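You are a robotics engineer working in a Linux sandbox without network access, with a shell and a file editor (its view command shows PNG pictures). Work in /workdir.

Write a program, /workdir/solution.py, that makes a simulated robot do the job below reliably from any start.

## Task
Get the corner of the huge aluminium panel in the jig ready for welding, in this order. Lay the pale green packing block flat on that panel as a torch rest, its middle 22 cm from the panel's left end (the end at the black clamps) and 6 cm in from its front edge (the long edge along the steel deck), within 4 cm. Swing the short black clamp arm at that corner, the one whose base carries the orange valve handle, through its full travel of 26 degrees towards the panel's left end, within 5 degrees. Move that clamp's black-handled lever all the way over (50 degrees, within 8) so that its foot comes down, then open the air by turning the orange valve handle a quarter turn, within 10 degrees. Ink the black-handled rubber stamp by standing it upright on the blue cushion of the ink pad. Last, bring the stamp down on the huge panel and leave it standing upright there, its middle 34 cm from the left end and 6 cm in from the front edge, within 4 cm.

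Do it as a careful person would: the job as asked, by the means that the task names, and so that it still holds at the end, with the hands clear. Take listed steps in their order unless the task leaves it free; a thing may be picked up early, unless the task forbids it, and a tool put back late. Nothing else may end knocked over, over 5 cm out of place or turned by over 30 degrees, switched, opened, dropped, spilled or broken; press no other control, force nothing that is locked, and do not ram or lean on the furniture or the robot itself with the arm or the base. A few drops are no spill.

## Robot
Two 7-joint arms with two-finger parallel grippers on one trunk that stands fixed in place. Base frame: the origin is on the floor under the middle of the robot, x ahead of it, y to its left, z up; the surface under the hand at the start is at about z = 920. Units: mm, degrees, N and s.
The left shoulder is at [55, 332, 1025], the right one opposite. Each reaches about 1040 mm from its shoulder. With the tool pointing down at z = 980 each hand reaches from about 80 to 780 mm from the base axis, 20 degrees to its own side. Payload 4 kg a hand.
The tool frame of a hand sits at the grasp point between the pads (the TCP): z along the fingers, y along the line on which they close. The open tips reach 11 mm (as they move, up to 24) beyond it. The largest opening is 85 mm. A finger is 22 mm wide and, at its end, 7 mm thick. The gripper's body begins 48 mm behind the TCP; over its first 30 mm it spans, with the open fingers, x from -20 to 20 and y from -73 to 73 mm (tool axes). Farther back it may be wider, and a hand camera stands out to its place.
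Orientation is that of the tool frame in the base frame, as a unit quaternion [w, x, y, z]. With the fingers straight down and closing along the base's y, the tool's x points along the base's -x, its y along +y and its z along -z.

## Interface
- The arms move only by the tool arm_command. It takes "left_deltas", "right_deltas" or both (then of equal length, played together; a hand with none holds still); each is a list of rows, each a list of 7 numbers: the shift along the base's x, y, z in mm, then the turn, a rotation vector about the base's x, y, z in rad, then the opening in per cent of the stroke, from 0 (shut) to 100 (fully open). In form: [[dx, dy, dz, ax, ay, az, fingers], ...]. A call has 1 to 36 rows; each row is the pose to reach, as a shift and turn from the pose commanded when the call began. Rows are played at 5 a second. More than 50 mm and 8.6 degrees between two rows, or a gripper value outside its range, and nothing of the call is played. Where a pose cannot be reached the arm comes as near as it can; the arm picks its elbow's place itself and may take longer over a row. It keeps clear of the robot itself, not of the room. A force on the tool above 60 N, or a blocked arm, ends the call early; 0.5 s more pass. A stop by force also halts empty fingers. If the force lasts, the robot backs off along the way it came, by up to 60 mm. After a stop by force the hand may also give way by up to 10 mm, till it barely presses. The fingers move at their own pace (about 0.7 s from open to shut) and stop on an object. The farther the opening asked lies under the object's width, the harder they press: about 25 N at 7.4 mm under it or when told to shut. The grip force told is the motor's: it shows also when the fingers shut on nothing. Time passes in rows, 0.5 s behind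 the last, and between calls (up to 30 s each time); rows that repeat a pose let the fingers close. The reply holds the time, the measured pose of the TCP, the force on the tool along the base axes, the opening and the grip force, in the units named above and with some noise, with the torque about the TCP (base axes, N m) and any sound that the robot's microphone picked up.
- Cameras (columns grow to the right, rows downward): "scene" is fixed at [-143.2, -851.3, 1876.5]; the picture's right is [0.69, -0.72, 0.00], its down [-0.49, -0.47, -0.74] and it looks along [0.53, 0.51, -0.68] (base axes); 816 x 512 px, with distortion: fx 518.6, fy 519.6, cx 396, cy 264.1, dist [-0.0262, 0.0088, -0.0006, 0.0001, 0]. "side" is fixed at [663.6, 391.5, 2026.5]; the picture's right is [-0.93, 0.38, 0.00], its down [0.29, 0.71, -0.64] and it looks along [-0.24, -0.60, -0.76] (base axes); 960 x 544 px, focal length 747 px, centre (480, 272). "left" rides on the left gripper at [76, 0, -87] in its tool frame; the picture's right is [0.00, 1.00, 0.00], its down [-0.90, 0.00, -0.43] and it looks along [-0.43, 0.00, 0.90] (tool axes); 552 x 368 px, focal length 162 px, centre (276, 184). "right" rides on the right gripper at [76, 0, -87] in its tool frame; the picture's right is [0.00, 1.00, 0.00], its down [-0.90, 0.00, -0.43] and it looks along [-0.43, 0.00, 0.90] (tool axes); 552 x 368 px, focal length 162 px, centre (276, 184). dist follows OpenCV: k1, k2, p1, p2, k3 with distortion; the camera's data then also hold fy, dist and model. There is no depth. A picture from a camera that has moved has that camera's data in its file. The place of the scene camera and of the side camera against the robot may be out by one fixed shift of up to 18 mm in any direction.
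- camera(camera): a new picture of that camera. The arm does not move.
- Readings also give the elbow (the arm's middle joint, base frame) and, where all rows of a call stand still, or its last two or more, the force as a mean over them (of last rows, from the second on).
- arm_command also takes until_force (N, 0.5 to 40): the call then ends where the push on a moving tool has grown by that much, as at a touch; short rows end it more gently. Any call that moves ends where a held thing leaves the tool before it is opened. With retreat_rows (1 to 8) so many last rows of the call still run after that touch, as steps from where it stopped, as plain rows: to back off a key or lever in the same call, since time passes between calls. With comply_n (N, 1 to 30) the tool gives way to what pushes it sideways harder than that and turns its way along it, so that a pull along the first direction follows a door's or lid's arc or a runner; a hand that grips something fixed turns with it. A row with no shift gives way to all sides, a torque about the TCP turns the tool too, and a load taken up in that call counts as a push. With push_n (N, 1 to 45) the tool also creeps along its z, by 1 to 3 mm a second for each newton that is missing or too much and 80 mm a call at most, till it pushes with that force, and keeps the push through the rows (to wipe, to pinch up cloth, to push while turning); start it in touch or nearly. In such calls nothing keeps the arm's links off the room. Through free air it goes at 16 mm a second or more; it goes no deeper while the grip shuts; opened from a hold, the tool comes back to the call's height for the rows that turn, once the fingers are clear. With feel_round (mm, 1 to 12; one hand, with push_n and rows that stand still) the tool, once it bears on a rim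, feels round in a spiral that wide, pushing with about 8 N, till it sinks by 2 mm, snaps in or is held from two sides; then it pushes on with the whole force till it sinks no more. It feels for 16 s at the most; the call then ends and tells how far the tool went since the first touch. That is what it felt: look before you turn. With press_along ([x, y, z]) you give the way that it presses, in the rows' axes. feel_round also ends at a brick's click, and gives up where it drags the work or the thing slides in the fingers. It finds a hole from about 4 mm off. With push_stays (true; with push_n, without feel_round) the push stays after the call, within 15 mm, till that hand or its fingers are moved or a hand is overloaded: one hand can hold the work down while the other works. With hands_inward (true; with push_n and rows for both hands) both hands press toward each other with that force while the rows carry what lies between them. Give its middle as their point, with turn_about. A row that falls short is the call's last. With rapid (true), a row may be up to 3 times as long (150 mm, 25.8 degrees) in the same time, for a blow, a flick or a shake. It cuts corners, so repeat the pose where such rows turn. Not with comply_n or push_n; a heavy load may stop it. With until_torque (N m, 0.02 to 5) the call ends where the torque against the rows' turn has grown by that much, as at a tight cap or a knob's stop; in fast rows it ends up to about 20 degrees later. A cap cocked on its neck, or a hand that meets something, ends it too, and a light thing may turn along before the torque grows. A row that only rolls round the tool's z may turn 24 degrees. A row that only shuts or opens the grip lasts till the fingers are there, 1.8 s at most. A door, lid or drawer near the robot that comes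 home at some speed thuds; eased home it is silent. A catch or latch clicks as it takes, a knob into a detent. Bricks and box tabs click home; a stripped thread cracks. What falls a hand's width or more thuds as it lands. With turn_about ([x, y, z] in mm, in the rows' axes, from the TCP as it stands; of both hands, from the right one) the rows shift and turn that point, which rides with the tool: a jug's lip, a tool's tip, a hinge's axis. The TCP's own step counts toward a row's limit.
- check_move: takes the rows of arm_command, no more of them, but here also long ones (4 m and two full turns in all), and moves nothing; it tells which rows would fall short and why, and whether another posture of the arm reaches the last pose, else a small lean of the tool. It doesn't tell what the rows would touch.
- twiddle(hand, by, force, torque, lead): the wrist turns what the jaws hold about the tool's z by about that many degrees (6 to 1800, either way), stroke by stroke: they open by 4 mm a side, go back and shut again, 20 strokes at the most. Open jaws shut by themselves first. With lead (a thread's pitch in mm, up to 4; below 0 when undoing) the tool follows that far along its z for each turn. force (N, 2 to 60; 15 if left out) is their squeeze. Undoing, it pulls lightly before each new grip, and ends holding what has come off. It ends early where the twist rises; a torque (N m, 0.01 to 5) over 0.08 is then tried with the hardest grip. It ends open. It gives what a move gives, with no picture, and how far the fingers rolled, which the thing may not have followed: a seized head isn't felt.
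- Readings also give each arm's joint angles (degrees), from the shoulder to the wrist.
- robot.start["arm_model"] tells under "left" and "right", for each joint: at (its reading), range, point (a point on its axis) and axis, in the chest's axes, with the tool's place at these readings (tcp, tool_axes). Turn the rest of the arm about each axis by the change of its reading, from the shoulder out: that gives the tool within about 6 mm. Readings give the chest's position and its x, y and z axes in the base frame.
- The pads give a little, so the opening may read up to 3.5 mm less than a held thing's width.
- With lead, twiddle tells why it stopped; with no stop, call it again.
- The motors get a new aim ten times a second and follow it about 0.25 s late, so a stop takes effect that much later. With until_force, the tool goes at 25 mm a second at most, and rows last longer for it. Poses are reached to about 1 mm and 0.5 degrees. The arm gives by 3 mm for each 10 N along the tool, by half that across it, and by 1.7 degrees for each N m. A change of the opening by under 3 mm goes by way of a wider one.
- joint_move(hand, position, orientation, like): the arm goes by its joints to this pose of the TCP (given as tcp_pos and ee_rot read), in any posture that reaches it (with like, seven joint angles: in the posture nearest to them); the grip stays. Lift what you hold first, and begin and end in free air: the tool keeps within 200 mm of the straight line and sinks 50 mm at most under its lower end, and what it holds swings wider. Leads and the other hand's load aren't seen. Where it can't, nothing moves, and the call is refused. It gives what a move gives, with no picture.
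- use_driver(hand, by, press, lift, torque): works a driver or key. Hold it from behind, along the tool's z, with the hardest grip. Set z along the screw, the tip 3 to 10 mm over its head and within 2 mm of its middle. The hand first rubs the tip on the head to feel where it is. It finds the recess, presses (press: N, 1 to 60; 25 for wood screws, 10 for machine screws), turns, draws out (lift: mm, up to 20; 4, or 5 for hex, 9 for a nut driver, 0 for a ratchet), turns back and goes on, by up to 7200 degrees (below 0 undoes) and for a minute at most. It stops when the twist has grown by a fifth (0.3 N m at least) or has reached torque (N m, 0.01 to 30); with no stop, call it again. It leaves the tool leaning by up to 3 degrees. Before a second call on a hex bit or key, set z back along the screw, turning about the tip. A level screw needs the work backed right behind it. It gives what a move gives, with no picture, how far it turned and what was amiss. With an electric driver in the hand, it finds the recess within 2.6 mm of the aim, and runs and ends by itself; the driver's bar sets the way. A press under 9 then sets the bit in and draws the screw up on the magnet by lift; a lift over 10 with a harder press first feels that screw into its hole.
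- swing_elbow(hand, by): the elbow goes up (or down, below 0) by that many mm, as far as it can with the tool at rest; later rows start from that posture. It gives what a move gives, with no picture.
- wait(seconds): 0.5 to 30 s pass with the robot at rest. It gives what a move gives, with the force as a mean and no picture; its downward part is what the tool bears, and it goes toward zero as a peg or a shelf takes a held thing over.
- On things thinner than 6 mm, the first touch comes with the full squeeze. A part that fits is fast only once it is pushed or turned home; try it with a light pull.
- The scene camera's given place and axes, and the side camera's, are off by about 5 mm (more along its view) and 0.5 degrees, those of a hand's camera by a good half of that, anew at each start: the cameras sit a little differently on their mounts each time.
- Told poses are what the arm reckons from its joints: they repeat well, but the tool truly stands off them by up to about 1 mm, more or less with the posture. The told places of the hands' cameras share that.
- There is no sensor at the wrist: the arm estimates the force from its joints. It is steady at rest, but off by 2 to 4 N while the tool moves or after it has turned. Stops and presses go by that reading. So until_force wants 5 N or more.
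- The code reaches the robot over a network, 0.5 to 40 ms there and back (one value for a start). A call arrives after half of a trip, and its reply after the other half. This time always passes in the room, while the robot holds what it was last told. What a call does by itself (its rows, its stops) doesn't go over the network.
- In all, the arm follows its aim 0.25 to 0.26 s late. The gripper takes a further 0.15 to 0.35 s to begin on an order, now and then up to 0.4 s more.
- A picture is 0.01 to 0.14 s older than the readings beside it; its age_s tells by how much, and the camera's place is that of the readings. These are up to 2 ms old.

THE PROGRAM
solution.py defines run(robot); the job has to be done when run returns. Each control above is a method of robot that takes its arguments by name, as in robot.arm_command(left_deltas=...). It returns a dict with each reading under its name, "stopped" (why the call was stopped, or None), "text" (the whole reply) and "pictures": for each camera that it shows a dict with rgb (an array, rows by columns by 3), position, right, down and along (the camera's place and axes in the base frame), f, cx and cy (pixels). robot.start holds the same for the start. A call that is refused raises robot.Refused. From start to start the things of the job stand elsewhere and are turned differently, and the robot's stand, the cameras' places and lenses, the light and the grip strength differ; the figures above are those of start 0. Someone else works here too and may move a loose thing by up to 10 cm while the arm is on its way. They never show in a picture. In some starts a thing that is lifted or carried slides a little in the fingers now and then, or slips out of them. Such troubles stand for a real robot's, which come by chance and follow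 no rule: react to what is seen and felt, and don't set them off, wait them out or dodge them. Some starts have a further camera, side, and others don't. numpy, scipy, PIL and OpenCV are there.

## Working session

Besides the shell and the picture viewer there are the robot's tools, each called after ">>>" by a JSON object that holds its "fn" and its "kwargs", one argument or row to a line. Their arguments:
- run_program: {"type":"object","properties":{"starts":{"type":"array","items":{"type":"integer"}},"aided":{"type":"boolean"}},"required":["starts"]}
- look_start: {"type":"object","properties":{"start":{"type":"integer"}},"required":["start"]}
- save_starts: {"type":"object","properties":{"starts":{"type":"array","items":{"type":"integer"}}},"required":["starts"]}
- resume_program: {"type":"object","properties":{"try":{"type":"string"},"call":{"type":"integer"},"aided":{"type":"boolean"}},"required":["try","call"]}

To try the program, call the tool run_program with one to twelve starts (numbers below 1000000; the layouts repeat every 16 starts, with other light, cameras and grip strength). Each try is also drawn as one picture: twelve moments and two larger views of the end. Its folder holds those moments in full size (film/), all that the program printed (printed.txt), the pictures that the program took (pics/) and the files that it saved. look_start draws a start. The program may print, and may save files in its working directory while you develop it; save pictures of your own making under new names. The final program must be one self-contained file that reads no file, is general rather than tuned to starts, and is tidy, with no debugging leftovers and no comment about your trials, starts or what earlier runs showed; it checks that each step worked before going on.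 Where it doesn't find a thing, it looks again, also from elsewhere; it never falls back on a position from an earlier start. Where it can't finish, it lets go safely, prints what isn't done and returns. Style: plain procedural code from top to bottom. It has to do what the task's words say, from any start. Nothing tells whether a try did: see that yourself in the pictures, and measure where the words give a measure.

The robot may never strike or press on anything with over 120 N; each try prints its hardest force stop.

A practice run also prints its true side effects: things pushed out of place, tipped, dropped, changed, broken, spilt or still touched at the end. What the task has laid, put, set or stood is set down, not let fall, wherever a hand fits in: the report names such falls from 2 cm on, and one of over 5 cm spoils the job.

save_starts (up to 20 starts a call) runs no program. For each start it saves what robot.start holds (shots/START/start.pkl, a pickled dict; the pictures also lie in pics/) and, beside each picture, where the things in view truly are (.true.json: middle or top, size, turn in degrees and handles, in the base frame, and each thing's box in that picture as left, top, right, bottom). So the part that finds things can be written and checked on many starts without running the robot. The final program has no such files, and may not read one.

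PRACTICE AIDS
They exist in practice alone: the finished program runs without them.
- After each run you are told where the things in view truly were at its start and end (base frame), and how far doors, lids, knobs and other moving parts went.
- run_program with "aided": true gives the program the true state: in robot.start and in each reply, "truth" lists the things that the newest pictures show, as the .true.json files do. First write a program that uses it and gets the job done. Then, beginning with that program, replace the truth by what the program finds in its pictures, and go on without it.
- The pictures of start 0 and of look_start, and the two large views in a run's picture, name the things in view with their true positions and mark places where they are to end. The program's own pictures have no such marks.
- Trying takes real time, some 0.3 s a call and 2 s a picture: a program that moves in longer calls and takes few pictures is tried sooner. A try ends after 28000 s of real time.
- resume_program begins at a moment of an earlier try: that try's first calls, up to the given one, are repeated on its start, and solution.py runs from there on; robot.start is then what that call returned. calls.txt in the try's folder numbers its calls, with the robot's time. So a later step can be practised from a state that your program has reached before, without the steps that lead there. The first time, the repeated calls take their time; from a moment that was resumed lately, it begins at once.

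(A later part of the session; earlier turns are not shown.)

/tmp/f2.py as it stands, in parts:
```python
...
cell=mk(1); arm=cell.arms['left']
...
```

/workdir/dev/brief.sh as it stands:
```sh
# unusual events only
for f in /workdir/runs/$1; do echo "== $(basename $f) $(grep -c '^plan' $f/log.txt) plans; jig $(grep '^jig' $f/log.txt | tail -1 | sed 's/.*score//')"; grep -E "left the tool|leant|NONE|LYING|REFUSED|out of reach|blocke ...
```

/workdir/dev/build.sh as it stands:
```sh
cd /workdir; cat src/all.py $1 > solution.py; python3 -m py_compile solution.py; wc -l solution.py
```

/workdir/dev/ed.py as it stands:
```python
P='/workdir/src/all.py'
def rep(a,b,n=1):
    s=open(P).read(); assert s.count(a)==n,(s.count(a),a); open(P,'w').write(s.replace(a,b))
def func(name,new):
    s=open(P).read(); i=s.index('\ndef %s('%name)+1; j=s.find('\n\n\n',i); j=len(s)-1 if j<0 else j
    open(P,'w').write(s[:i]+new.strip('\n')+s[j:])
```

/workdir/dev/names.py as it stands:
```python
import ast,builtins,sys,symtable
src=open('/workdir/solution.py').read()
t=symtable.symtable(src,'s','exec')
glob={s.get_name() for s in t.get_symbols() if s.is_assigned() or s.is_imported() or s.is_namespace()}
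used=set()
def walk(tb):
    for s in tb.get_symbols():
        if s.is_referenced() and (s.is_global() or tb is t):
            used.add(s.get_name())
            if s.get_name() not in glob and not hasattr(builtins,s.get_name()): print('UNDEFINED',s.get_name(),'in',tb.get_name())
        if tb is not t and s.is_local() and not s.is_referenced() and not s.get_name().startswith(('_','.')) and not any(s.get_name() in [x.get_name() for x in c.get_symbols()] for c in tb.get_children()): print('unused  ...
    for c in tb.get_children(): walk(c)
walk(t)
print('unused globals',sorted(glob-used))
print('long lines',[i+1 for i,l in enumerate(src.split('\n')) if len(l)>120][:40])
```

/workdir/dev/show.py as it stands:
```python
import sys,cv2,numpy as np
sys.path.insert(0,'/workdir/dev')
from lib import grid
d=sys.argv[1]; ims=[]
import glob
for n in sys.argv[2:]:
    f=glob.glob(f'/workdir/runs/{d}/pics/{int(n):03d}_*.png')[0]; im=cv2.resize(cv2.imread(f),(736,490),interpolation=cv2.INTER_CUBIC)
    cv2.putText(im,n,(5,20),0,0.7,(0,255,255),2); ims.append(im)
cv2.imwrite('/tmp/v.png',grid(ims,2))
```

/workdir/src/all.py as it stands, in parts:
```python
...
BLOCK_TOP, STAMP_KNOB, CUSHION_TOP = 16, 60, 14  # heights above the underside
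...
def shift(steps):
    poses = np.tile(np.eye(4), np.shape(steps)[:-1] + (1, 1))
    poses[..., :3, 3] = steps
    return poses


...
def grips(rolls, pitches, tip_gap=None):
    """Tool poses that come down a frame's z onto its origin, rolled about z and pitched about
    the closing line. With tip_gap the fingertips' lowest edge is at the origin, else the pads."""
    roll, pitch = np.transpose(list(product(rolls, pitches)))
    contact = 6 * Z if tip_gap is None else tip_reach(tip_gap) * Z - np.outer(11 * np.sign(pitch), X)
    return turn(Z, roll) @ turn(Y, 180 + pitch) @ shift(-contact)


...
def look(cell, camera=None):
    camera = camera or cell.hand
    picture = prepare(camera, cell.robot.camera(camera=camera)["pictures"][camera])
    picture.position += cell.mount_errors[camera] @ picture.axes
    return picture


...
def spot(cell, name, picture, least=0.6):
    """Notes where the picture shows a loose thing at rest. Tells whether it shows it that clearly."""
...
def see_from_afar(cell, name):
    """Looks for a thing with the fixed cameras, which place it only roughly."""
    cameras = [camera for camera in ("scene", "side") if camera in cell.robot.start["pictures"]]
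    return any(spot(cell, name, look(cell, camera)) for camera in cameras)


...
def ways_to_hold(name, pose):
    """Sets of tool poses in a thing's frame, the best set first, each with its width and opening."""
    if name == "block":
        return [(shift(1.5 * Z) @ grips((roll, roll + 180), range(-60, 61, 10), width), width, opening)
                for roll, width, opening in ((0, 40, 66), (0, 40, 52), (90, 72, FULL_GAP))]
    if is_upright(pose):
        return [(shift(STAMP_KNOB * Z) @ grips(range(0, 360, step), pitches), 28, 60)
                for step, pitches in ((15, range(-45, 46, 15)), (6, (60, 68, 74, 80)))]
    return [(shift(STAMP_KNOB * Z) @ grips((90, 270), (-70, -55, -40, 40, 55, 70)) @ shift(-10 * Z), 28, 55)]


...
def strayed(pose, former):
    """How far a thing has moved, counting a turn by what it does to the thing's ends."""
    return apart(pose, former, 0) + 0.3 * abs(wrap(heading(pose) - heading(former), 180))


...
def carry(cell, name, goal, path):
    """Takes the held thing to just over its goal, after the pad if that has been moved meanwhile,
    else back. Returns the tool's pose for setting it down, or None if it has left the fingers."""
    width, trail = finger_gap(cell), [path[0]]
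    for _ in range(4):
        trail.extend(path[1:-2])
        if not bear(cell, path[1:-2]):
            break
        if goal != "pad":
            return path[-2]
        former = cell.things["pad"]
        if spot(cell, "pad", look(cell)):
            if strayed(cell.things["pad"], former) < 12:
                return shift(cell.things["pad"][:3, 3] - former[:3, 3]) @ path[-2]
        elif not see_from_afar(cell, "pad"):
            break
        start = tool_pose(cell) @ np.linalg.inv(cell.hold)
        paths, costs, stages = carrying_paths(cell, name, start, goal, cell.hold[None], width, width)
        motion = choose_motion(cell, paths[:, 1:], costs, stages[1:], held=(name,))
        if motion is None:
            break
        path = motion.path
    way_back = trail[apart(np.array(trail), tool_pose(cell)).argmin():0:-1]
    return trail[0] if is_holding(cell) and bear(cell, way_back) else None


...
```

```bash
cd /workdir && ls runs/018_start17/pics | tail -12; ls runs/017_start1/pics | grep png | tail -22; grep -n "gap 0.0\|gap 0.1" runs/012_start13/log.txt runs/012_start12/log.txt runs/011_start12/log.txt | cut -c1-200 | head -60
```

```text
414_left.json
414_left.png
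415_left.json
415_left.png
417_left.json
417_left.png
418_left.json
418_left.png
421_left.json
421_left.png
422_left.json
422_left.png
122_left.png
142_left.png
143_left.png
144_left.png
155_left.png
157_left.png
160_left.png
162_left.png
167_left.png
168_left.png
169_scene.png
171_left.png
173_left.png
176_left.png
178_left.png
179_left.png
180_scene.png
182_left.png
184_left.png
186_left.png
189_left.png
192_left.png
runs/012_start13/log.txt:64:   # 49 arm_c 5 t 76.6 p [496.2, -444.1, 1109.5] F [-0.2, -3.3, -0.2] gap 0.0 q [-52, 33, 4, 107, -74, 99, 23] 
runs/012_start13/log.txt:65:   # 50 arm_c 4 22 t 79.3 p [529.8, -400.8, 1104.0] F [-1.2, 0.0, 1.3] gap 0.0 q [-46, 32, 2, 110, -79, 92, 23] 
runs/012_start13/log.txt:66:   # 51 arm_c 6 22 t 81.0 p [540.6, -393.2, 1104.5] F [-8.5, -4.7, -1.2] gap 0.0 q [-45, 34, 1, 106, -79, 93, 22] 
runs/012_start13/log.txt:67:   # 52 arm_c 6 22 t 82.8 p [553.7, -378.4, 1104.6] F [-6.1, -8.6, 2.5] gap 0.0 q [-43, 35, 0, 103, -78, 93, 19] 
runs/012_start13/log.txt:68:   # 53 arm_c 6 22 t 84.5 p [564.0, -364.9, 1104.7] F [-3.8, -8.1, -0.4] gap 0.0 q [-41, 36, 0, 100, -77, 93, 18] 
runs/012_start13/log.txt:69:   # 54 arm_c 6 22 t 86.2 p [573.7, -350.8, 1104.7] F [-1.6, -10.4, 3.1] gap 0.0 q [-39, 38, -1, 96, -76, 94, 16] 
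runs/012_start13/log.txt:70:   # 55 arm_c 6 22 t 88.0 p [582.4, -336.1, 1104.7] F [0.4, -9.8, 0.8] gap 0.0 q [-37, 40, -2, 92, -75, 95, 14] 
runs/012_start13/log.txt:71:   # 56 arm_c 6 22 t 89.7 p [589.8, -321.5, 1104.6] F [3.1, -11.6, 0.2] gap 0.0 q [-35, 41, -3, 89, -74, 95, 12] 
runs/012_start13/log.txt:72:   # 57 arm_c 6 22 t 91.4 p [596.8, -305.9, 1104.6] F [0.8, -9.8, 0.5] gap 0.0 q [-33, 43, -4, 85, -74, 96, 11] 
runs/012_start13/log.txt:73:   # 58 arm_c 36 12 t 97.1 p [603.7, -287.9, 1104.3] F [-0.9, -2.2, 0.9] gap 0.0 q [-30, 46, -4, 80, -72, 99, 8]  stopped in row 26 (right hand): the force on the tool chan
runs/012_start13/log.txt:75:   # 59 arm_c 4 t 98.6 p [602.8, -312.4, 1104.2] F [0.1, 1.7, -1.8] gap 0.0 q [-32, 47, -4, 77, -71, 101, 7] 
runs/012_start13/log.txt:76:   # 60 arm_c 17 8 t 102.4 p [603.7, -287.8, 1105.0] F [1.4, -2.0, 0.2] gap 0.0 q [-30, 46, -4, 80, -72, 99, 7]  stopped in row 17 (right hand): the force on the tool chang
runs/012_start13/log.txt:78:   # 61 arm_c 6 t 104.1 p [594.5, -341.7, 1108.9] F [0.7, 1.1, 1.0] gap 0.0 q [-35, 48, -4, 74, -70, 104, 6] 
runs/012_start13/log.txt:81:   # 62 arm_c 11 t 107.8 p [557.5, -321.7, 1192.6] F [2.9, 0.8, -0.4] gap 0.0 q [-36, 17, -2, 93, -67, 83, 42] 
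runs/012_start13/log.txt:82:   # 63 arm_c 12 t 110.7 p [544.1, -275.3, 1286.0] F [4.0, 0.3, 0.2] gap 0.0 q [-31, -8, -8, 108, -74, 52, 76] 
runs/012_start13/log.txt:212:   # 174 arm_c 3 9 t 305.4 p [473.8, -614.9, 1024.3] F [0.1, 0.9, -0.2] gap 0.0 q [-20, 28, 22, 74, -10, 78, 61] 
runs/012_start12/log.txt:41:   # 29 arm_c 3 9 t 47.3 p [446.5, -629.0, 984.1] F [1.9, -0.4, -0.4] gap 0.0 q [-50, 41, 1, 64, -21, 95, -43]  stopped in row 3 (right hand): the held thing left the tool;
runs/012_start12/log.txt:89:   # 72 arm_c 5 t 104.5 p [500.8, -445.8, 1108.0] F [1.4, 0.3, -1.6] gap 0.0 q [-66, 42, -20, 98, -65, 93, 2] 
runs/012_start12/log.txt:90:   # 73 arm_c 4 22 t 107.2 p [528.8, -397.8, 1107.6] F [-2.6, -1.5, -0.1] gap 0.0 q [-61, 40, -22, 102, -70, 87, 4] 
runs/012_start12/log.txt:91:   # 74 arm_c 6 22 t 109.0 p [537.3, -390.4, 1108.2] F [-7.3, -5.3, 0.3] gap 0.0 q [-59, 42, -22, 99, -69, 88, 2] 
runs/012_start12/log.txt:92:   # 75 arm_c 7 22 t 110.9 p [551.2, -374.4, 1108.2] F [-5.6, -6.8, 0.9] gap 0.0 q [-56, 44, -23, 95, -68, 89, 0] 
runs/012_start12/log.txt:93:   # 76 arm_c 6 22 t 112.6 p [561.4, -362.1, 1108.1] F [-5.5, -6.1, -0.6] gap 0.0 q [-53, 45, -23, 91, -67, 90, -2] 
runs/012_start12/log.txt:94:   # 77 arm_c 6 22 t 114.3 p [570.6, -349.4, 1108.3] F [-5.8, -7.5, 3.7] gap 0.0 q [-51, 47, -24, 87, -65, 91, -4] 
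runs/012_start12/log.txt:95:   # 78 arm_c 6 22 t 116.0 p [579.6, -334.3, 1107.7] F [-6.4, -8.3, 2.8] gap 0.0 q [-48, 49, -24, 84, -64, 91, -6] 
runs/012_start12/log.txt:96:   # 79 arm_c 6 22 t 117.8 p [587.1, -320.7, 1108.0] F [-3.4, -8.0, 1.8] gap 0.0 q [-45, 51, -25, 80, -63, 93, -8] 
runs/012_start12/log.txt:97:   # 80 arm_c 6 22 t 119.5 p [593.8, -305.5, 1108.0] F [-0.6, -8.5, 0.6] gap 0.0 q [-43, 52, -25, 77, -62, 94, -10] 
runs/012_start12/log.txt:98:   # 81 arm_c 36 12 t 125.2 p [600.6, -286.4, 1108.0] F [1.5, -2.6, 0.1] gap 0.0 q [-39, 55, -26, 70, -60, 97, -14]  stopped in row 26 (right hand): the force on the tool c
runs/012_start12/log.txt:100:   # 82 arm_c 4 t 126.5 p [598.1, -310.1, 1108.1] F [0.5, 1.5, 0.4] gap 0.0 q [-40, 56, -25, 67, -59, 100, -15] 
runs/012_start12/log.txt:101:   # 83 arm_c 16 8 t 130.2 p [600.8, -286.7, 1107.8] F [0.3, -3.2, -0.3] gap 0.0 q [-39, 55, -26, 70, -60, 97, -14]  stopped in row 16 (right hand): the force on the tool 
runs/012_start12/log.txt:103:   # 84 arm_c 6 t 132.0 p [599.0, -341.7, 1107.3] F [-1.0, 0.4, 0.2] gap 0.0 q [-42, 58, -25, 63, -58, 103, -17] 
runs/012_start12/log.txt:106:   # 85 arm_c 8 t 134.9 p [590.8, -349.2, 1148.4] F [0.1, -1.1, -0.8] gap 0.0 q [-47, 38, -24, 74, -53, 88, 8] 
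runs/012_start12/log.txt:107:   # 86 arm_c 9 t 137.3 p [571.6, -331.6, 1220.5] F [-0.2, -3.0, -0.5] gap 0.0 q [-53, 13, -27, 90, -58, 70, 39] 
runs/012_start12/log.txt:108:   # 87 arm_c 9 t 139.6 p [547.7, -276.2, 1285.9] F [-1.4, -2.4, 1.9] gap 0.0 q [-55, -9, -27, 108, -78, 55, 77] 
runs/011_start12/log.txt:41:   # 26 arm_c 5 t 51.8 p [500.6, -445.6, 1107.5] F [0.4, 0.9, -0.9] gap 0.0 q [-65, 41, -18, 99, -66, 94, -11] 
runs/011_start12/log.txt:42:   # 27 arm_c 4 22 t 54.6 p [528.9, -396.7, 1108.0] F [-0.3, -0.8, -0.2] gap 0.0 q [-60, 40, -20, 102, -70, 89, -10] 
runs/011_start12/log.txt:43:   # 28 arm_c 6 22 t 56.3 p [537.9, -390.8, 1107.6] F [-8.8, -5.7, 1.5] gap 0.0 q [-58, 42, -20, 99, -69, 89, -12] 
runs/011_start12/log.txt:44:   # 29 arm_c 7 22 t 58.2 p [552.3, -374.4, 1107.7] F [-4.6, -6.7, -0.3] gap 0.0 q [-55, 44, -21, 95, -68, 90, -14] 
runs/011_start12/log.txt:45:   # 30 arm_c 6 22 t 59.9 p [560.8, -363.2, 1107.6] F [-3.7, -9.5, 0.4] gap 0.0 q [-52, 45, -21, 92, -67, 90, -16] 
runs/011_start12/log.txt:46:   # 31 arm_c 6 22 t 61.7 p [571.7, -347.5, 1107.6] F [-4.9, -8.4, -2.4] gap 0.0 q [-49, 47, -22, 88, -66, 91, -18] 
runs/011_start12/log.txt:47:   # 32 arm_c 6 22 t 63.4 p [579.3, -334.6, 1107.9] F [-3.3, -8.7, -0.8] gap 0.0 q [-47, 48, -23, 84, -65, 92, -21] 
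runs/011_start12/log.txt:48:   # 33 arm_c 6 22 t 65.1 p [587.1, -319.6, 1107.8] F [0.5, -9.6, -2.1] gap 0.0 q [-44, 50, -23, 81, -64, 93, -22] 
runs/011_start12/log.txt:49:   # 34 arm_c 6 22 t 66.8 p [593.6, -305.4, 1107.9] F [-0.5, -9.3, -1.3] gap 0.0 q [-42, 52, -23, 77, -63, 95, -25] 
runs/011_start12/log.txt:50:   # 35 arm_c 36 12 t 72.4 p [600.7, -286.5, 1107.8] F [0.2, -1.3, 0.0] gap 0.0 q [-38, 55, -24, 70, -61, 98, -28]  stopped in row 25 (right hand): the force on the tool ch
runs/011_start12/log.txt:52:   # 36 arm_c 4 t 73.7 p [599.5, -311.4, 1107.8] F [0.7, 2.4, -0.8] gap 0.0 q [-39, 56, -24, 67, -60, 101, -30] 
runs/011_start12/log.txt:53:   # 37 arm_c 17 8 t 77.6 p [600.8, -286.7, 1108.5] F [-0.2, -2.6, 1.1] gap 0.0 q [-38, 55, -24, 70, -61, 98, -28]  stopped in row 17 (right hand): the force on the tool ch
runs/011_start12/log.txt:55:   # 38 arm_c 6 t 79.4 p [599.4, -341.4, 1108.5] F [-1.7, -0.5, 0.3] gap 0.0 q [-41, 57, -23, 63, -59, 104, -31] 
runs/011_start12/log.txt:58:   # 39 arm_c 10 t 82.7 p [567.8, -326.8, 1161.5] F [0.9, -1.2, 0.4] gap 0.0 q [-46, 35, -25, 76, -52, 90, 1] 
runs/011_start12/log.txt:59:   # 40 arm_c 10 t 85.2 p [554.3, -317.8, 1225.0] F [-1.0, -1.1, 1.1] gap 0.0 q [-53, 12, -27, 90, -56, 73, 34] 
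runs/011_start12/log.txt:60:   # 41 arm_c 10 t 87.8 p [548.5, -275.1, 1286.0] F [-1.9, -1.6, 3.1] gap 0.0 q [-54, -8, -27, 107, -78, 55, 78] 
runs/011_start12/log.txt:160:   # 122 arm_c 26 t 256.1 p [487.5, -611.2, 1033.4] F [1.9, 0.1, -0.9] gap 0.0 q [-21, 28, 20, 72, -9, 80, 74]  stopped in row 18 (right hand): the held thing left the too
runs/011_start12/log.txt:161:   # 123 arm_c 7 t 258.0 p [485.5, -613.0, 1103.3] F [1.5, -0.3, -1.7] gap 0.0 q [-22, 27, 19, 60, -8, 92, 74] 
runs/011_start12/log.txt:165:   # 125 arm_c 4 t 261.6 p [473.4, -622.2, 1055.4] F [1.5, -1.2, 0.5] gap 0.0 q [-23, 27, 20, 69, -9, 84, 71] cpu 2.3
```

```bash
cd /workdir && ls runs/018_start17/pics | grep png | tail -16 | tr '\n' ' '; sed -n 196,226p runs/012_start13/log.txt | cut -c1-180; sed -n 26,46p runs/012_start12/log.txt | cut -c1-180; sed -n 152,163p runs/011_start12/log.txt | cut -c1-180
```

```text
369_left.png 371_left.png 383_left.png 384_scene.png 399_left.png 400_left.png 403_left.png 405_left.png 407_left.png 409_left.png 414_left.png 415_left.png 417_left.png 418_left.png 421_left.png 422_left.png    # 158 camera right
   # 159 arm_c 3 10 t 284.3 p [249.8, -732.4, 999.8] F [-0.3, 0.7, 1.0] gap 60.7 q [-46, 21, 26, 90, -10, 70, 97] 
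   # 160 camera right
   # 161 arm_c 5 t 287.4 p [249.5, -732.8, 999.9] F [-0.5, -0.1, -0.6] gap 27.4 q [-46, 21, 26, 90, -10, 70, 97] 
   # 162 arm_c 3 9 t 288.9 p [249.3, -732.3, 1024.4] F [0.2, -0.2, -2.8] gap 27.4 q [-46, 20, 26, 87, -9, 74, 97] 
   # 163 arm_c 3 9 t 290.3 p [267.0, -721.9, 1023.7] F [-1.1, -0.6, 1.2] gap 27.4 q [-43, 20, 26, 87, -8, 74, 93] 
   # 164 arm_c 3 9 t 291.6 p [285.8, -711.7, 1023.8] F [-0.3, 1.3, 0.3] gap 27.4 q [-41, 20, 25, 87, -8, 74, 90] 
   # 165 arm_c 3 9 t 293.0 p [304.0, -702.5, 1024.6] F [-0.2, 0.7, -1.3] gap 27.4 q [-39, 20, 25, 86, -9, 74, 87] 
   # 166 arm_c 3 9 t 294.4 p [323.0, -692.6, 1023.8] F [-0.1, -0.5, 0.2] gap 27.4 q [-37, 21, 24, 86, -8, 75, 84] 
   # 167 arm_c 3 9 t 295.7 p [341.2, -682.1, 1024.0] F [1.6, -2.2, -0.9] gap 27.4 q [-33, 21, 26, 86, -9, 74, 81] 
   # 168 arm_c 3 9 t 297.1 p [360.7, -673.5, 1023.9] F [-1.4, 1.1, -0.4] gap 27.4 q [-31, 22, 25, 84, -9, 75, 78] 
   # 169 arm_c 3 9 t 298.5 p [379.6, -663.6, 1023.8] F [-0.1, 1.1, 0.3] gap 27.4 q [-29, 22, 24, 83, -10, 75, 75] 
   # 170 arm_c 3 9 t 299.9 p [398.8, -653.3, 1023.9] F [0.8, -1.0, 0.2] gap 27.4 q [-27, 23, 24, 82, -9, 75, 72] 
   # 171 arm_c 3 9 t 301.2 p [417.1, -643.7, 1024.1] F [-0.3, -0.3, -0.8] gap 27.4 q [-26, 24, 23, 80, -9, 77, 69] 
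   # 172 arm_c 3 9 t 302.6 p [436.5, -634.7, 1024.1] F [-0.8, 0.6, -1.0] gap 27.4 q [-24, 25, 23, 78, -10, 77, 66] 
   # 173 arm_c 3 9 t 304.0 p [454.8, -624.6, 1023.6] F [1.2, -0.2, 0.2] gap 27.4 q [-22, 26, 23, 77, -10, 78, 64] 
   # 174 arm_c 3 9 t 305.4 p [473.8, -614.9, 1024.3] F [0.1, 0.9, -0.2] gap 0.0 q [-20, 28, 22, 74, -10, 78, 61] 
   # 175 arm_c 5 t 307.5 p [473.7, -614.9, 1024.1] F [0.0, 0.4, -0.6] gap 44.0 q [-20, 28, 22, 74, -10, 78, 61] 
   # 176 arm_c 7 t 309.4 p [474.2, -615.0, 1094.2] F [0.3, 1.1, -2.4] gap 44.0 q [-21, 27, 22, 63, -9, 91, 60] 
   # 177 camera right
   # 178 camera scene
spot stamp  [ 466. -631.  932.] -44 LYING fit 0.70 err 48 dyaw -1 ([427.0, -658.0, 934.0], 137.0, 89)
plan (168, 1) lean 15 (1, 0, 6, 12)
   # 179 arm_c 10 t 313.2 p [319.9, -630.3, 1182.0] F [2.6, -0.4, 0.1] gap 44.0 q [-33, 4, 29, 79, -16, 89, 62] cpu 1.0
hover -> True
   # 180 camera right
plan (168, 1) lean 0 (0, 0, 0, 4)
   # 181 arm_c 6 t 316.2 p [234.2, -619.0, 1198.8] F [2.9, 0.2, 0.3] gap 44.0 q [-32, 3, 29, 75, -1, 101, 61] cpu 1.2
hover -> True
   # 182 camera right
spot stamp aside [ 452. -631.  932.] -43 LYING fit 0.61 err 37 dyaw -0 ([427.0, -658.0, 934.0], 137.0, 89)
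   # 14 camera right
   # 15 arm_c 5 t 26.9 p [183.1, -593.8, 946.6] F [1.0, 0.2, -0.8] gap 37.7 q [-72, 24, 7, 103, -14, 80, -16] 
   # 16 arm_c 2 9 t 28.2 p [183.1, -593.5, 965.5] F [0.3, 0.2, -2.4] gap 37.7 q [-72, 23, 8, 101, -14, 83, -17] 
   # 17 arm_c 2 9 t 29.4 p [183.0, -594.8, 984.5] F [-0.1, -0.2, -0.9] gap 37.7 q [-72, 21, 8, 99, -13, 87, -18] 
   # 18 arm_c 3 9 t 30.8 p [203.5, -599.3, 984.4] F [-1.0, -1.0, 0.8] gap 37.7 q [-70, 22, 7, 97, -15, 87, -20] 
   # 19 arm_c 3 9 t 32.1 p [223.3, -606.4, 984.9] F [0.4, 0.8, -1.3] gap 37.7 q [-68, 24, 7, 95, -16, 87, -22] 
   # 20 arm_c 3 9 t 33.4 p [241.8, -611.4, 984.1] F [-0.2, -0.6, 0.3] gap 37.7 q [-66, 25, 6, 93, -16, 88, -23] 
   # 21 arm_c 3 9 t 34.8 p [261.4, -617.7, 984.8] F [0.2, 0.0, -1.2] gap 37.7 q [-65, 27, 6, 90, -17, 89, -25] 
   # 22 arm_c 2 9 t 36.6 p [280.5, -622.6, 984.6] F [0.1, -0.2, -0.8] gap 31.1 q [-63, 28, 5, 87, -18, 89, -27] 
   # 23 arm_c 3 9 t 37.9 p [299.6, -629.4, 984.8] F [-0.2, -0.3, -1.6] gap 31.1 q [-62, 30, 3, 84, -18, 90, -30] 
   # 24 arm_c 3 9 t 39.5 p [326.8, -633.8, 984.5] F [0.4, 1.6, 1.0] gap 31.1 q [-60, 32, 3, 81, -19, 91, -32] 
   # 25 arm_c 3 9 t 41.2 p [353.5, -638.7, 984.7] F [1.0, 0.9, -0.4] gap 31.1 q [-58, 35, 2, 76, -19, 92, -34] 
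   # 26 arm_c 3 9 t 42.7 p [379.6, -639.3, 984.1] F [-1.8, -1.3, -1.5] gap 31.1 q [-56, 37, 2, 73, -20, 93, -36] 
   # 27 arm_c 3 9 t 44.2 p [404.6, -639.7, 984.8] F [1.1, 0.3, -0.5] gap 31.1 q [-54, 39, 2, 69, -21, 94, -39] 
   # 28 arm_c 3 9 t 45.7 p [428.0, -634.0, 985.2] F [-0.6, -0.7, -0.5] gap 31.1 q [-51, 40, 1, 66, -21, 95, -41] 
   # 29 arm_c 3 9 t 47.3 p [446.5, -629.0, 984.1] F [1.9, -0.4, -0.4] gap 0.0 q [-50, 41, 1, 64, -21, 95, -43]  stopped in row 3 (right hand): the held thing left the tool; the com
   # 30 arm_c 5 t 49.4 p [446.7, -629.5, 984.7] F [1.2, -0.8, -1.0] gap 44.4 q [-50, 41, 1, 63, -21, 96, -43] 
   # 31 arm_c 7 t 51.4 p [443.6, -651.6, 1048.5] F [0.4, 0.6, -0.5] gap 44.4 q [-51, 42, 2, 50, -22, 108, -46] 
   # 32 camera right
rests_at block -> False
plan (1872, 15) lean 30 (0, 25, 25, 32)
   # 114 arm_c 3 10 t 243.9 p [226.5, -740.5, 1041.7] F [-1.3, 1.3, 1.1] gap 60.7 q [-51, 19, 24, 84, -8, 77, 118] 
   # 115 camera right
   # 116 arm_c 3 10 t 245.8 p [227.1, -740.7, 1021.4] F [-0.2, 0.3, 0.4] gap 60.7 q [-50, 20, 24, 87, -8, 73, 118] 
   # 117 camera right
   # 118 arm_c 3 10 t 247.9 p [226.4, -741.3, 999.7] F [0.4, -0.6, -0.7] gap 60.7 q [-50, 21, 24, 90, -8, 70, 118] 
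   # 119 camera right
   # 120 arm_c 5 t 250.7 p [226.2, -741.2, 1000.1] F [0.5, -0.3, -0.4] gap 27.4 q [-50, 21, 24, 90, -8, 70, 118] 
   # 121 arm_c 4 t 252.1 p [227.0, -740.4, 1024.3] F [0.5, 1.1, -3.7] gap 27.4 q [-51, 20, 24, 87, -8, 74, 118] 
   # 122 arm_c 26 t 256.1 p [487.5, -611.2, 1033.4] F [1.9, 0.1, -0.9] gap 0.0 q [-21, 28, 20, 72, -9, 80, 74]  stopped in row 18 (right hand): the held thing left the tool; the co
   # 123 arm_c 7 t 258.0 p [485.5, -613.0, 1103.3] F [1.5, -0.3, -1.7] gap 0.0 q [-22, 27, 19, 60, -8, 92, 74] 
   # 124 camera right
rests_at stamp -> False
```

```bash
cd /workdir && python3 dev/show.py 018_start17 409 414 && tail -30 runs/018_start17/calls.txt | cut -c1-260 | head -24
```

```text
356 725.9 s arm_command
357 727.4 s arm_command
358 728.3 s arm_command
359 732.8 s arm_command
360 734.7 s arm_command
361 736.4 s arm_command
362 736.4 s camera
363 737.0 s camera
364 743.5 s arm_command
365 745.4 s arm_command
366 745.4 s camera
367 747.4 s arm_command
368 747.4 s camera
369 749.2 s arm_command
370 749.2 s camera
371 751.0 s arm_command
372 751.0 s camera
373 753.8 s arm_command
374 755.7 s arm_command
375 757.8 s arm_command
376 759.5 s arm_command
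377 759.6 s camera
378 760.2 s camera
379 764.1 s arm_command
```

View /tmp/v.png

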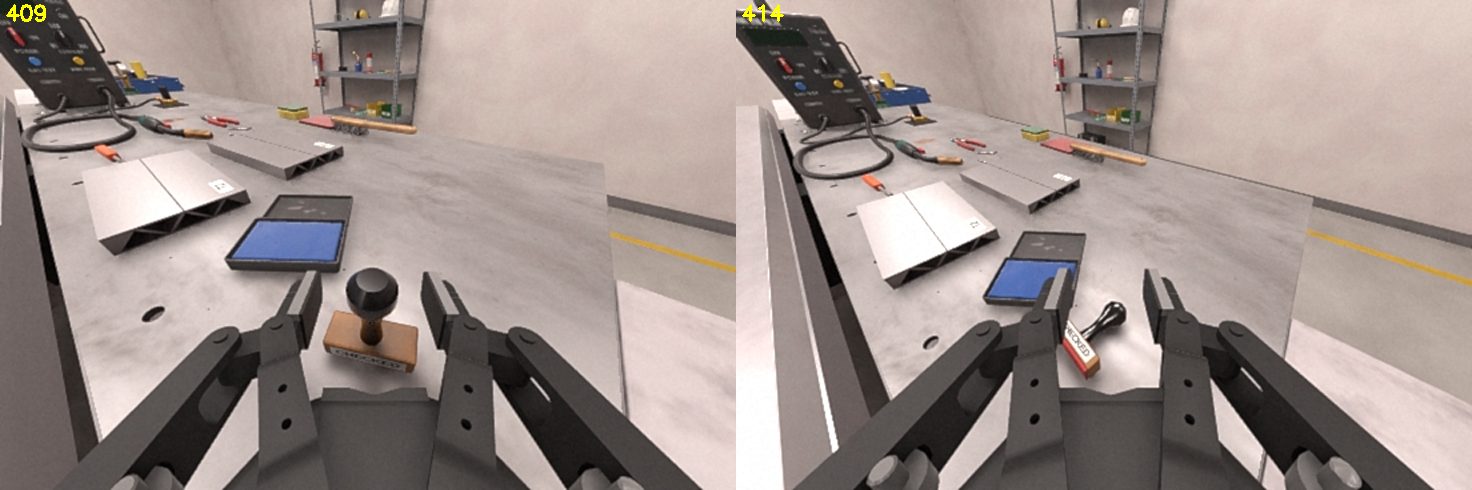

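```bash
cd /workdir && PYTHONPATH=dev python3 - <<'E'
from ed import *
rep('''        return [(shift(STAMP_KNOB * Z) @ grips(range(0, 360, step), pitches), 28, 60)
                for step, pitches in ((15, range(-45, 46, 15)), (6, (60, 68, 74, 80)))]
''','''        return [(shift(STAMP_KNOB * Z) @ grips(range(0, 360, 15), range(-45, 46, 15)), 28, 60),
                (shift((STAMP_KNOB - 6) * Z) @ grips(range(0, 360, 6), (60, 68, 74, 80)), 28, 60)]
''')
rep('''        if spot(cell, "pad", look(cell)):
            if strayed(cell.things["pad"], former) < 12:
                return shift(cell.things["pad"][:3, 3] - former[:3, 3]) @ path[-2]
        elif not see_from_afar(cell, "pad"):
            break
''','''        hidden = not spot(cell, "pad", look(cell))
        if hidden and see_from_afar(cell, "pad") and strayed(cell.things["pad"], former) < 35:
            cell.things["pad"] = former
        if strayed(cell.things["pad"], former) < 12:
            return shift(cell.things["pad"][:3, 3] - former[:3, 3]) @ path[-2]
''')
E
sh dev/build.sh dev/spy.py; python3 dev/names.py
```

```text
1189 solution.py
unused local longest in subdivided
unused local without in obstacles
unused local gap in finger_balls
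unused local shape in finger_balls
unused local axes in arm_room
unused local shoulder in arm_room
unused local elbow in arm_room
unused local wrist in arm_room
unused local spacing in points_on
unused local score in best_nearby
unused local step in best_nearby
unused local picture in see
unused local leans in hinge_paths
unused local note in Spy
UNDEFINED SPY in _spot
unused local a in _jig
UNDEFINED SPY in _jig
unused local a in lambda
UNDEFINED SPY in _sv
unused local a in lambda
UNDEFINED SPY in run
unused globals []
long lines [603, 620, 1142, 1153, 1157, 1158, 1172, 1176, 1178, 1182]
```

>>> {"fn": "run_program", "kwargs": {
  "starts": [1,4,6,11],
  "aided": true
}}

```text
start 1: the program ran to its end; ended at 431 s after 185 calls; force stops 0; side effects: none; picture: runs/019_start1/film.png
truly, at the start (base frame, mm): packing block middle [505.0, 1041.0, 928.0], turned -61.0 degrees; large aluminium panel middle [-850.0, 2150.0, 895.0], turned 90.0 degrees; front short clamp arm middle [336.0, 690.0, 1123.0], turned to -26.0 degrees (shut 0.0, open -26.0); front short clamp lever middle [222.0, 793.0, 1215.0], turned to 0.0 degrees (shut 0.0, open 50.0); orange air valve lever middle [485.0, 603.0, 1111.0], turned to 0.0 degrees (shut 0.0, open 90.0); rubber stamp middle [358.0, 1092.0, 957.0], turned -67.0 degrees; ink pad top [393.0, 1225.0, 934.0], turned -54.0 degrees; front long clamp foot middle [402.0, -233.0, 1005.0], slid to 0.0 (shut 0.0, open 44.0); front short clamp foot middle [163.0, 785.0, 1007.0], slid to 0.0 (shut 0.0, open 44.0); front long clamp lever middle [366.0, -138.0, 1233.0], turned to 0.0 degrees (shut 0.0, open 70.0)
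truly, at the end (base frame, mm): packing block middle [123.0, 872.0, 951.0], turned -91.0 degrees; large aluminium panel middle [-850.0, 2150.0, 895.0], turned 90.0 degrees; front short clamp arm middle [326.0, 653.0, 1123.0], turned to -0.1 degrees (shut 0.0, open -26.0); front short clamp lever middle [151.0, 698.0, 1170.0], turned to 50.0 degrees (shut 0.0, open 50.0); orange air valve lever middle [513.0, 631.0, 1111.0], turned to 90.0 degrees (shut 0.0, open 90.0); rubber stamp middle [130.0, 993.0, 980.0], turned -58.0 degrees; ink pad top [393.0, 1225.0, 934.0], turned -54.0 degrees; front long clamp foot middle [402.0, -233.0, 1005.0], slid to 0.0 (shut 0.0, open 44.0); front long clamp lever middle [366.0, -138.0, 1233.0], turned to 0.0 degrees (shut 0.0, open 70.0); front short clamp foot middle [129.0, 663.0, 964.0], slid to 42.6 (shut 0.0, open 44.0)
truly, parts that move: front short clamp arm turns from 0 (shut) to -26 (open) degrees: -26 at the start, -26 to 0 on the way, -0.1 at the end; front short clamp lever turns from 0 (shut) to 50 (open) degrees: 0 at the start, 0 to 50 on the way, 50 at the end; orange air valve lever turns from 0 (shut) to 90 (open) degrees: 0 at the start, 0 to 90 on the way, 90 at the end; front long clamp foot slides from 0 (shut) to 44 (open) mm: 0 at the start, 0 to 0 on the way, 0 at the end; front short clamp foot slides from 0 (shut) to 44 (open) mm: 0 at the start, 0 to 42.6 on the way, 42.6 at the end; front long clamp lever turns from 0 (shut) to 70 (open) degrees: 0 at the start, 0 to 0 on the way, 0 at the end; front long clamp arm turns from 0 (shut) to -55 (open) degrees: 0 at the start, 0 to 0 on the way, 0 at the end
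Done: find the jig
Done: lay the packing block on the panel
Done: swing the short clamp arm
Done: move the clamp's lever over
Done: open the air valve
Done: ink the stamp
Done: stand the stamp on the panel
Done: confirm that block and stamp are in place

start 4: the program ran to its end; ended at 298 s after 151 calls; force stops 0; side effects: none; picture: runs/019_start4/film.png
truly, at the start (base frame, mm): packing block middle [240.0, -574.0, 928.0], turned 8.0 degrees; large aluminium panel middle [1600.0, -1650.0, 895.0], turned -90.0 degrees; front short clamp arm middle [414.0, -190.0, 1123.0], turned to -26.0 degrees (shut 0.0, open -26.0); front short clamp lever middle [528.0, -293.0, 1215.0], turned to 0.0 degrees (shut 0.0, open 50.0); orange air valve lever middle [265.0, -103.0, 1111.0], turned to 0.0 degrees (shut 0.0, open 90.0); rubber stamp middle [372.0, -532.0, 957.0], turned -176.0 degrees; ink pad top [339.0, -735.0, 934.0], turned -111.0 degrees; front long clamp arm middle [348.0, 299.0, 1099.0], turned to 0.0 degrees (shut 0.0, open -55.0); ink pad middle [373.0, -748.0, 928.0], turned -111.0 degrees; wire brush middle [-41.0, -872.0, 940.0], turned -90.0 degrees; aluminium test panel middle [190.0, -1010.0, 931.0], turned -87.0 degrees
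truly, at the end (base frame, mm): packing block middle [621.0, -367.0, 951.0], turned 88.0 degrees; large aluminium panel middle [1600.0, -1650.0, 895.0], turned -90.0 degrees; front short clamp arm middle [424.0, -153.0, 1123.0], turned to -0.0 degrees (shut 0.0, open -26.0); front short clamp lever middle [599.0, -197.0, 1170.0], turned to 50.0 degrees (shut 0.0, open 50.0); orange air valve lever middle [237.0, -131.0, 1111.0], turned to 90.0 degrees (shut 0.0, open 90.0); rubber stamp middle [626.0, -490.0, 980.0], turned -91.0 degrees; ink pad top [339.0, -735.0, 934.0], turned -111.0 degrees; front long clamp arm middle [348.0, 299.0, 1099.0], turned to 0.0 degrees (shut 0.0, open -55.0); front short clamp foot middle [621.0, -162.0, 964.0], slid to 42.6 (shut 0.0, open 44.0); ink pad middle [373.0, -748.0, 928.0], turned -111.0 degrees
truly, parts that move: front short clamp arm turns from 0 (shut) to -26 (open) degrees: -26 at the start, -26 to 0 on the way, -0 at the end; front short clamp lever turns from 0 (shut) to 50 (open) degrees: 0 at the start, 0 to 50 on the way, 50 at the end; orange air valve lever turns from 0 (shut) to 90 (open) degrees: 0 at the start, 0 to 90 on the way, 90 at the end; front long clamp arm turns from 0 (shut) to -55 (open) degrees: 0 at the start, 0 to 0 on the way, 0 at the end; front short clamp foot slides from 0 (shut) to 44 (open) mm: 0 at the start, 0 to 42.6 on the way, 42.6 at the end; front long clamp foot slides from 0 (shut) to 44 (open) mm: 0 at the start, 0 to 0 on the way, 0 at the end
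Done: find the jig
Done: lay the packing block on the panel
Done: swing the short clamp arm
Done: move the clamp's lever over
Done: open the air valve
Done: ink the stamp
Done: stand the stamp on the panel
Done: confirm that block and stamp are in place

start 6: the program ran to its end; ended at 315 s after 169 calls; force stops 0; side effects: none; picture: runs/019_start6/film.png
truly, at the start (base frame, mm): packing block middle [241.0, -545.0, 928.0], turned 113.0 degrees; large aluminium panel middle [1600.0, -1700.0, 895.0], turned -90.0 degrees; front short clamp arm middle [414.0, -240.0, 1123.0], turned to -26.0 degrees (shut 0.0, open -26.0); front short clamp lever middle [528.0, -343.0, 1215.0], turned to 0.0 degrees (shut 0.0, open 50.0); orange air valve lever middle [265.0, -153.0, 1111.0], turned to 0.0 degrees (shut 0.0, open 90.0); rubber stamp middle [352.0, -571.0, 957.0], turned 60.0 degrees; ink pad top [354.0, -771.0, 934.0], turned 80.0 degrees; front long clamp arm middle [348.0, 249.0, 1099.0], turned to 0.0 degrees (shut 0.0, open -55.0); ink pad middle [318.0, -765.0, 928.0], turned 80.0 degrees; front long clamp lever middle [384.0, 588.0, 1233.0], turned to 0.0 degrees (shut 0.0, open 70.0); front long clamp foot middle [348.0, 683.0, 1005.0], slid to 0.0 (shut 0.0, open 44.0); aluminium test panel middle [190.0, -1060.0, 931.0], turned -87.0 degrees
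truly, at the end (base frame, mm): packing block middle [623.0, -419.0, 951.0], turned 90.0 degrees; large aluminium panel middle [1600.0, -1700.0, 895.0], turned -90.0 degrees; front short clamp arm middle [424.0, -203.0, 1123.0], turned to -0.0 degrees (shut 0.0, open -26.0); front short clamp lever middle [599.0, -247.0, 1170.0], turned to 50.0 degrees (shut 0.0, open 50.0); orange air valve lever middle [237.0, -181.0, 1111.0], turned to 90.0 degrees (shut 0.0, open 90.0); rubber stamp middle [625.0, -539.0, 980.0], turned 95.0 degrees; ink pad top [354.0, -771.0, 934.0], turned 80.0 degrees; front long clamp arm middle [348.0, 249.0, 1099.0], turned to 0.0 degrees (shut 0.0, open -55.0); front long clamp lever middle [384.0, 588.0, 1233.0], turned to 0.0 degrees (shut 0.0, open 70.0); front short clamp foot middle [621.0, -212.0, 964.0], slid to 42.6 (shut 0.0, open 44.0); front long clamp foot middle [348.0, 683.0, 1005.0], slid to 0.0 (shut 0.0, open 44.0); ink pad middle [318.0, -765.0, 928.0], turned 80.0 degrees
truly, parts that move: front short clamp arm turns from 0 (shut) to -26 (open) degrees: -26 at the start, -26 to 0 on the way, -0 at the end; front short clamp lever turns from 0 (shut) to 50 (open) degrees: 0 at the start, 0 to 50 on the way, 50 at the end; orange air valve lever turns from 0 (shut) to 90 (open) degrees: 0 at the start, 0 to 90 on the way, 90 at the end; front long clamp arm turns from 0 (shut) to -55 (open) degrees: 0 at the start, 0 to 0 on the way, 0 at the end; front long clamp lever turns from 0 (shut) to 70 (open) degrees: 0 at the start, 0 to 0 on the way, 0 at the end; front long clamp foot slides from 0 (shut) to 44 (open) mm: 0 at the start, 0 to 0 on the way, 0 at the end; front short clamp foot slides from 0 (shut) to 44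 (open) mm: 0 at the start, 0 to 42.6 on the way, 42.6 at the end
Done: find the jig
Done: lay the packing block on the panel
Done: swing the short clamp arm
Done: move the clamp's lever over
Done: open the air valve
Done: ink the stamp
Done: stand the stamp on the panel
Done: confirm that block and stamp are in place

start 11: the program ran to its end; ended at 301 s after 150 calls; force stops 0; side effects: none; picture: runs/019_start11/film.png
truly, at the start (base frame, mm): packing block middle [361.0, -648.0, 928.0], turned -167.0 degrees; large aluminium panel middle [1700.0, -1700.0, 895.0], turned -90.0 degrees; front short clamp arm middle [514.0, -240.0, 1123.0], turned to -26.0 degrees (shut 0.0, open -26.0); front short clamp lever middle [628.0, -343.0, 1215.0], turned to 0.0 degrees (shut 0.0, open 50.0); orange air valve lever middle [365.0, -153.0, 1111.0], turned to 0.0 degrees (shut 0.0, open 90.0); rubber stamp middle [464.0, -599.0, 957.0], turned 10.0 degrees; ink pad top [304.0, -804.0, 934.0], turned -59.0 degrees; front long clamp arm middle [448.0, 249.0, 1099.0], turned to 0.0 degrees (shut 0.0, open -55.0); ink pad middle [335.0, -785.0, 928.0], turned -59.0 degrees; front long clamp lever middle [484.0, 588.0, 1233.0], turned to 0.0 degrees (shut 0.0, open 70.0); front long clamp foot middle [448.0, 683.0, 1005.0], slid to 0.0 (shut 0.0, open 44.0); wire brush middle [59.0, -989.0, 940.0], turned -90.0 degrees
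truly, at the end (base frame, mm): packing block middle [729.0, -422.0, 951.0], turned -120.0 degrees; large aluminium panel middle [1700.0, -1700.0, 895.0], turned -90.0 degrees; front short clamp arm middle [524.0, -204.0, 1123.0], turned to -0.5 degrees (shut 0.0, open -26.0); front short clamp lever middle [698.0, -250.0, 1170.0], turned to 50.0 degrees (shut 0.0, open 50.0); orange air valve lever middle [337.0, -181.0, 1111.0], turned to 90.0 degrees (shut 0.0, open 90.0); rubber stamp middle [721.0, -541.0, 980.0], turned -59.0 degrees; ink pad top [304.0, -804.0, 934.0], turned -59.0 degrees; front long clamp arm middle [448.0, 249.0, 1099.0], turned to 0.0 degrees (shut 0.0, open -55.0); front long clamp lever middle [484.0, 588.0, 1233.0], turned to 0.0 degrees (shut 0.0, open 70.0); front long clamp foot middle [448.0, 683.0, 1005.0], slid to 0.0 (shut 0.0, open 44.0); front short clamp foot middle [721.0, -215.0, 964.0], slid to 42.6 (shut 0.0, open 44.0)
truly, parts that move: front short clamp arm turns from 0 (shut) to -26 (open) degrees: -26 at the start, -26 to 0 on the way, -0.5 at the end; front short clamp lever turns from 0 (shut) to 50 (open) degrees: 0 at the start, 0 to 50 on the way, 50 at the end; orange air valve lever turns from 0 (shut) to 90 (open) degrees: 0 at the start, 0 to 90 on the way, 90 at the end; front long clamp arm turns from 0 (shut) to -55 (open) degrees: 0 at the start, 0 to 0 on the way, 0 at the end; front long clamp lever turns from 0 (shut) to 70 (open) degrees: 0 at the start, 0 to 0 on the way, 0 at the end; front long clamp foot slides from 0 (shut) to 44 (open) mm: 0 at the start, 0 to 0 on the way, 0 at the end; front short clamp foot slides from 0 (shut) to 44 (open) mm: 0 at the start, 0 to 42.6 on the way, 42.6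 at the end
Done: find the jig
Done: lay the packing block on the panel
Done: swing the short clamp arm
Done: move the clamp's lever over
Done: open the air valve
Done: ink the stamp
Done: stand the stamp on the panel
Done: confirm that block and stamp are in place
```

```bash
cd /workdir; sh dev/brief.sh '019_*' | cut -c1-200; grep -h "rests_at stamp pad -> True" -B3 runs/019_*/log.txt | grep spot | cut -c1-150
```

```text
== 019_start1 23 plans; jig  36.6 err [-3.   0.5]
plan (1872, 15) NONE 5.0 21.0 22.0 52.0 nan
plan (1872, 15) NONE 5.0 21.0 22.0 52.0 nan
plan (1872, 15) NONE 16.0 57.0 57.0 10651.0 -0.73
plan (126, 9) NONE 59.0 16.0 24.0 4278.0 -0.87
plan (1872, 15) NONE 0.0 21.0 21.0 27.0 nan
plan (1872, 15) NONE 0.0 21.0 21.0 27.0 nan
plan (1872, 15) NONE 16.0 56.0 190.0 11906.0 nan
plan (1872, 15) NONE 16.0 52.0 104.0 16897.0 -1.11
plan (1872, 15) NONE 16.0 52.0 104.0 17153.0 -1.11
plan (2016, 15) NONE 22.0 26.0 64.0 167.0 0.44
plan (12096, 15) NONE 1.0 27.0 27.0 38.0 nan
== 019_start11 10 plans; jig  46.7 err [6.  0.5]
== 019_start4 11 plans; jig  50.5 err [-4.5  1.5]
close_in block -> False
== 019_start6 12 plans; jig  54.6 err [-1.5  0.5]
close_in block -> False
   # 23 arm_c  14 t 38.9 p [269.6, -618.4, 984.8] F [-1.6, 1.0, 0.5] gap 0.0  stopped in row 11 (right hand): the held thing left the tool; the commanded pose is now the measured one
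   # 135 arm_c  12 9 t 263.7 p [355.7, -770.2, 1007.6] F [0.2, 1.9, 2.0] gap 27.2  stopped in row 6 (right hand): the force on the tool changed by as much as was asked; the commanded pose no
spot pad  [ 394. 1223.  920.] 126 up fit 0.74 err 2 dyaw 0 
spot stamp  [ 400. 1228.  934.] 125 up fit 0.93 err 7 dyaw -3 
spot pad  [ 304. -804.  920.] 121 up fit 0.80 err 0 dyaw 0 
spot stamp  [ 308. -804.  934.] 117 up fit 0.95 err 1 dyaw -1 
spot pad  [ 339. -736.  920.] 69 up fit 0.78 err 1 dyaw 0 
spot stamp  [ 337. -736.  934.] 74 up fit 0.93 err 2 dyaw 1 
spot pad  [ 354. -771.  920.] 81 up fit 0.75 err 0 dyaw 1 
spot stamp  [ 355. -769.  934.] 79 up fit 0.83 err 2 dyaw -5 
```

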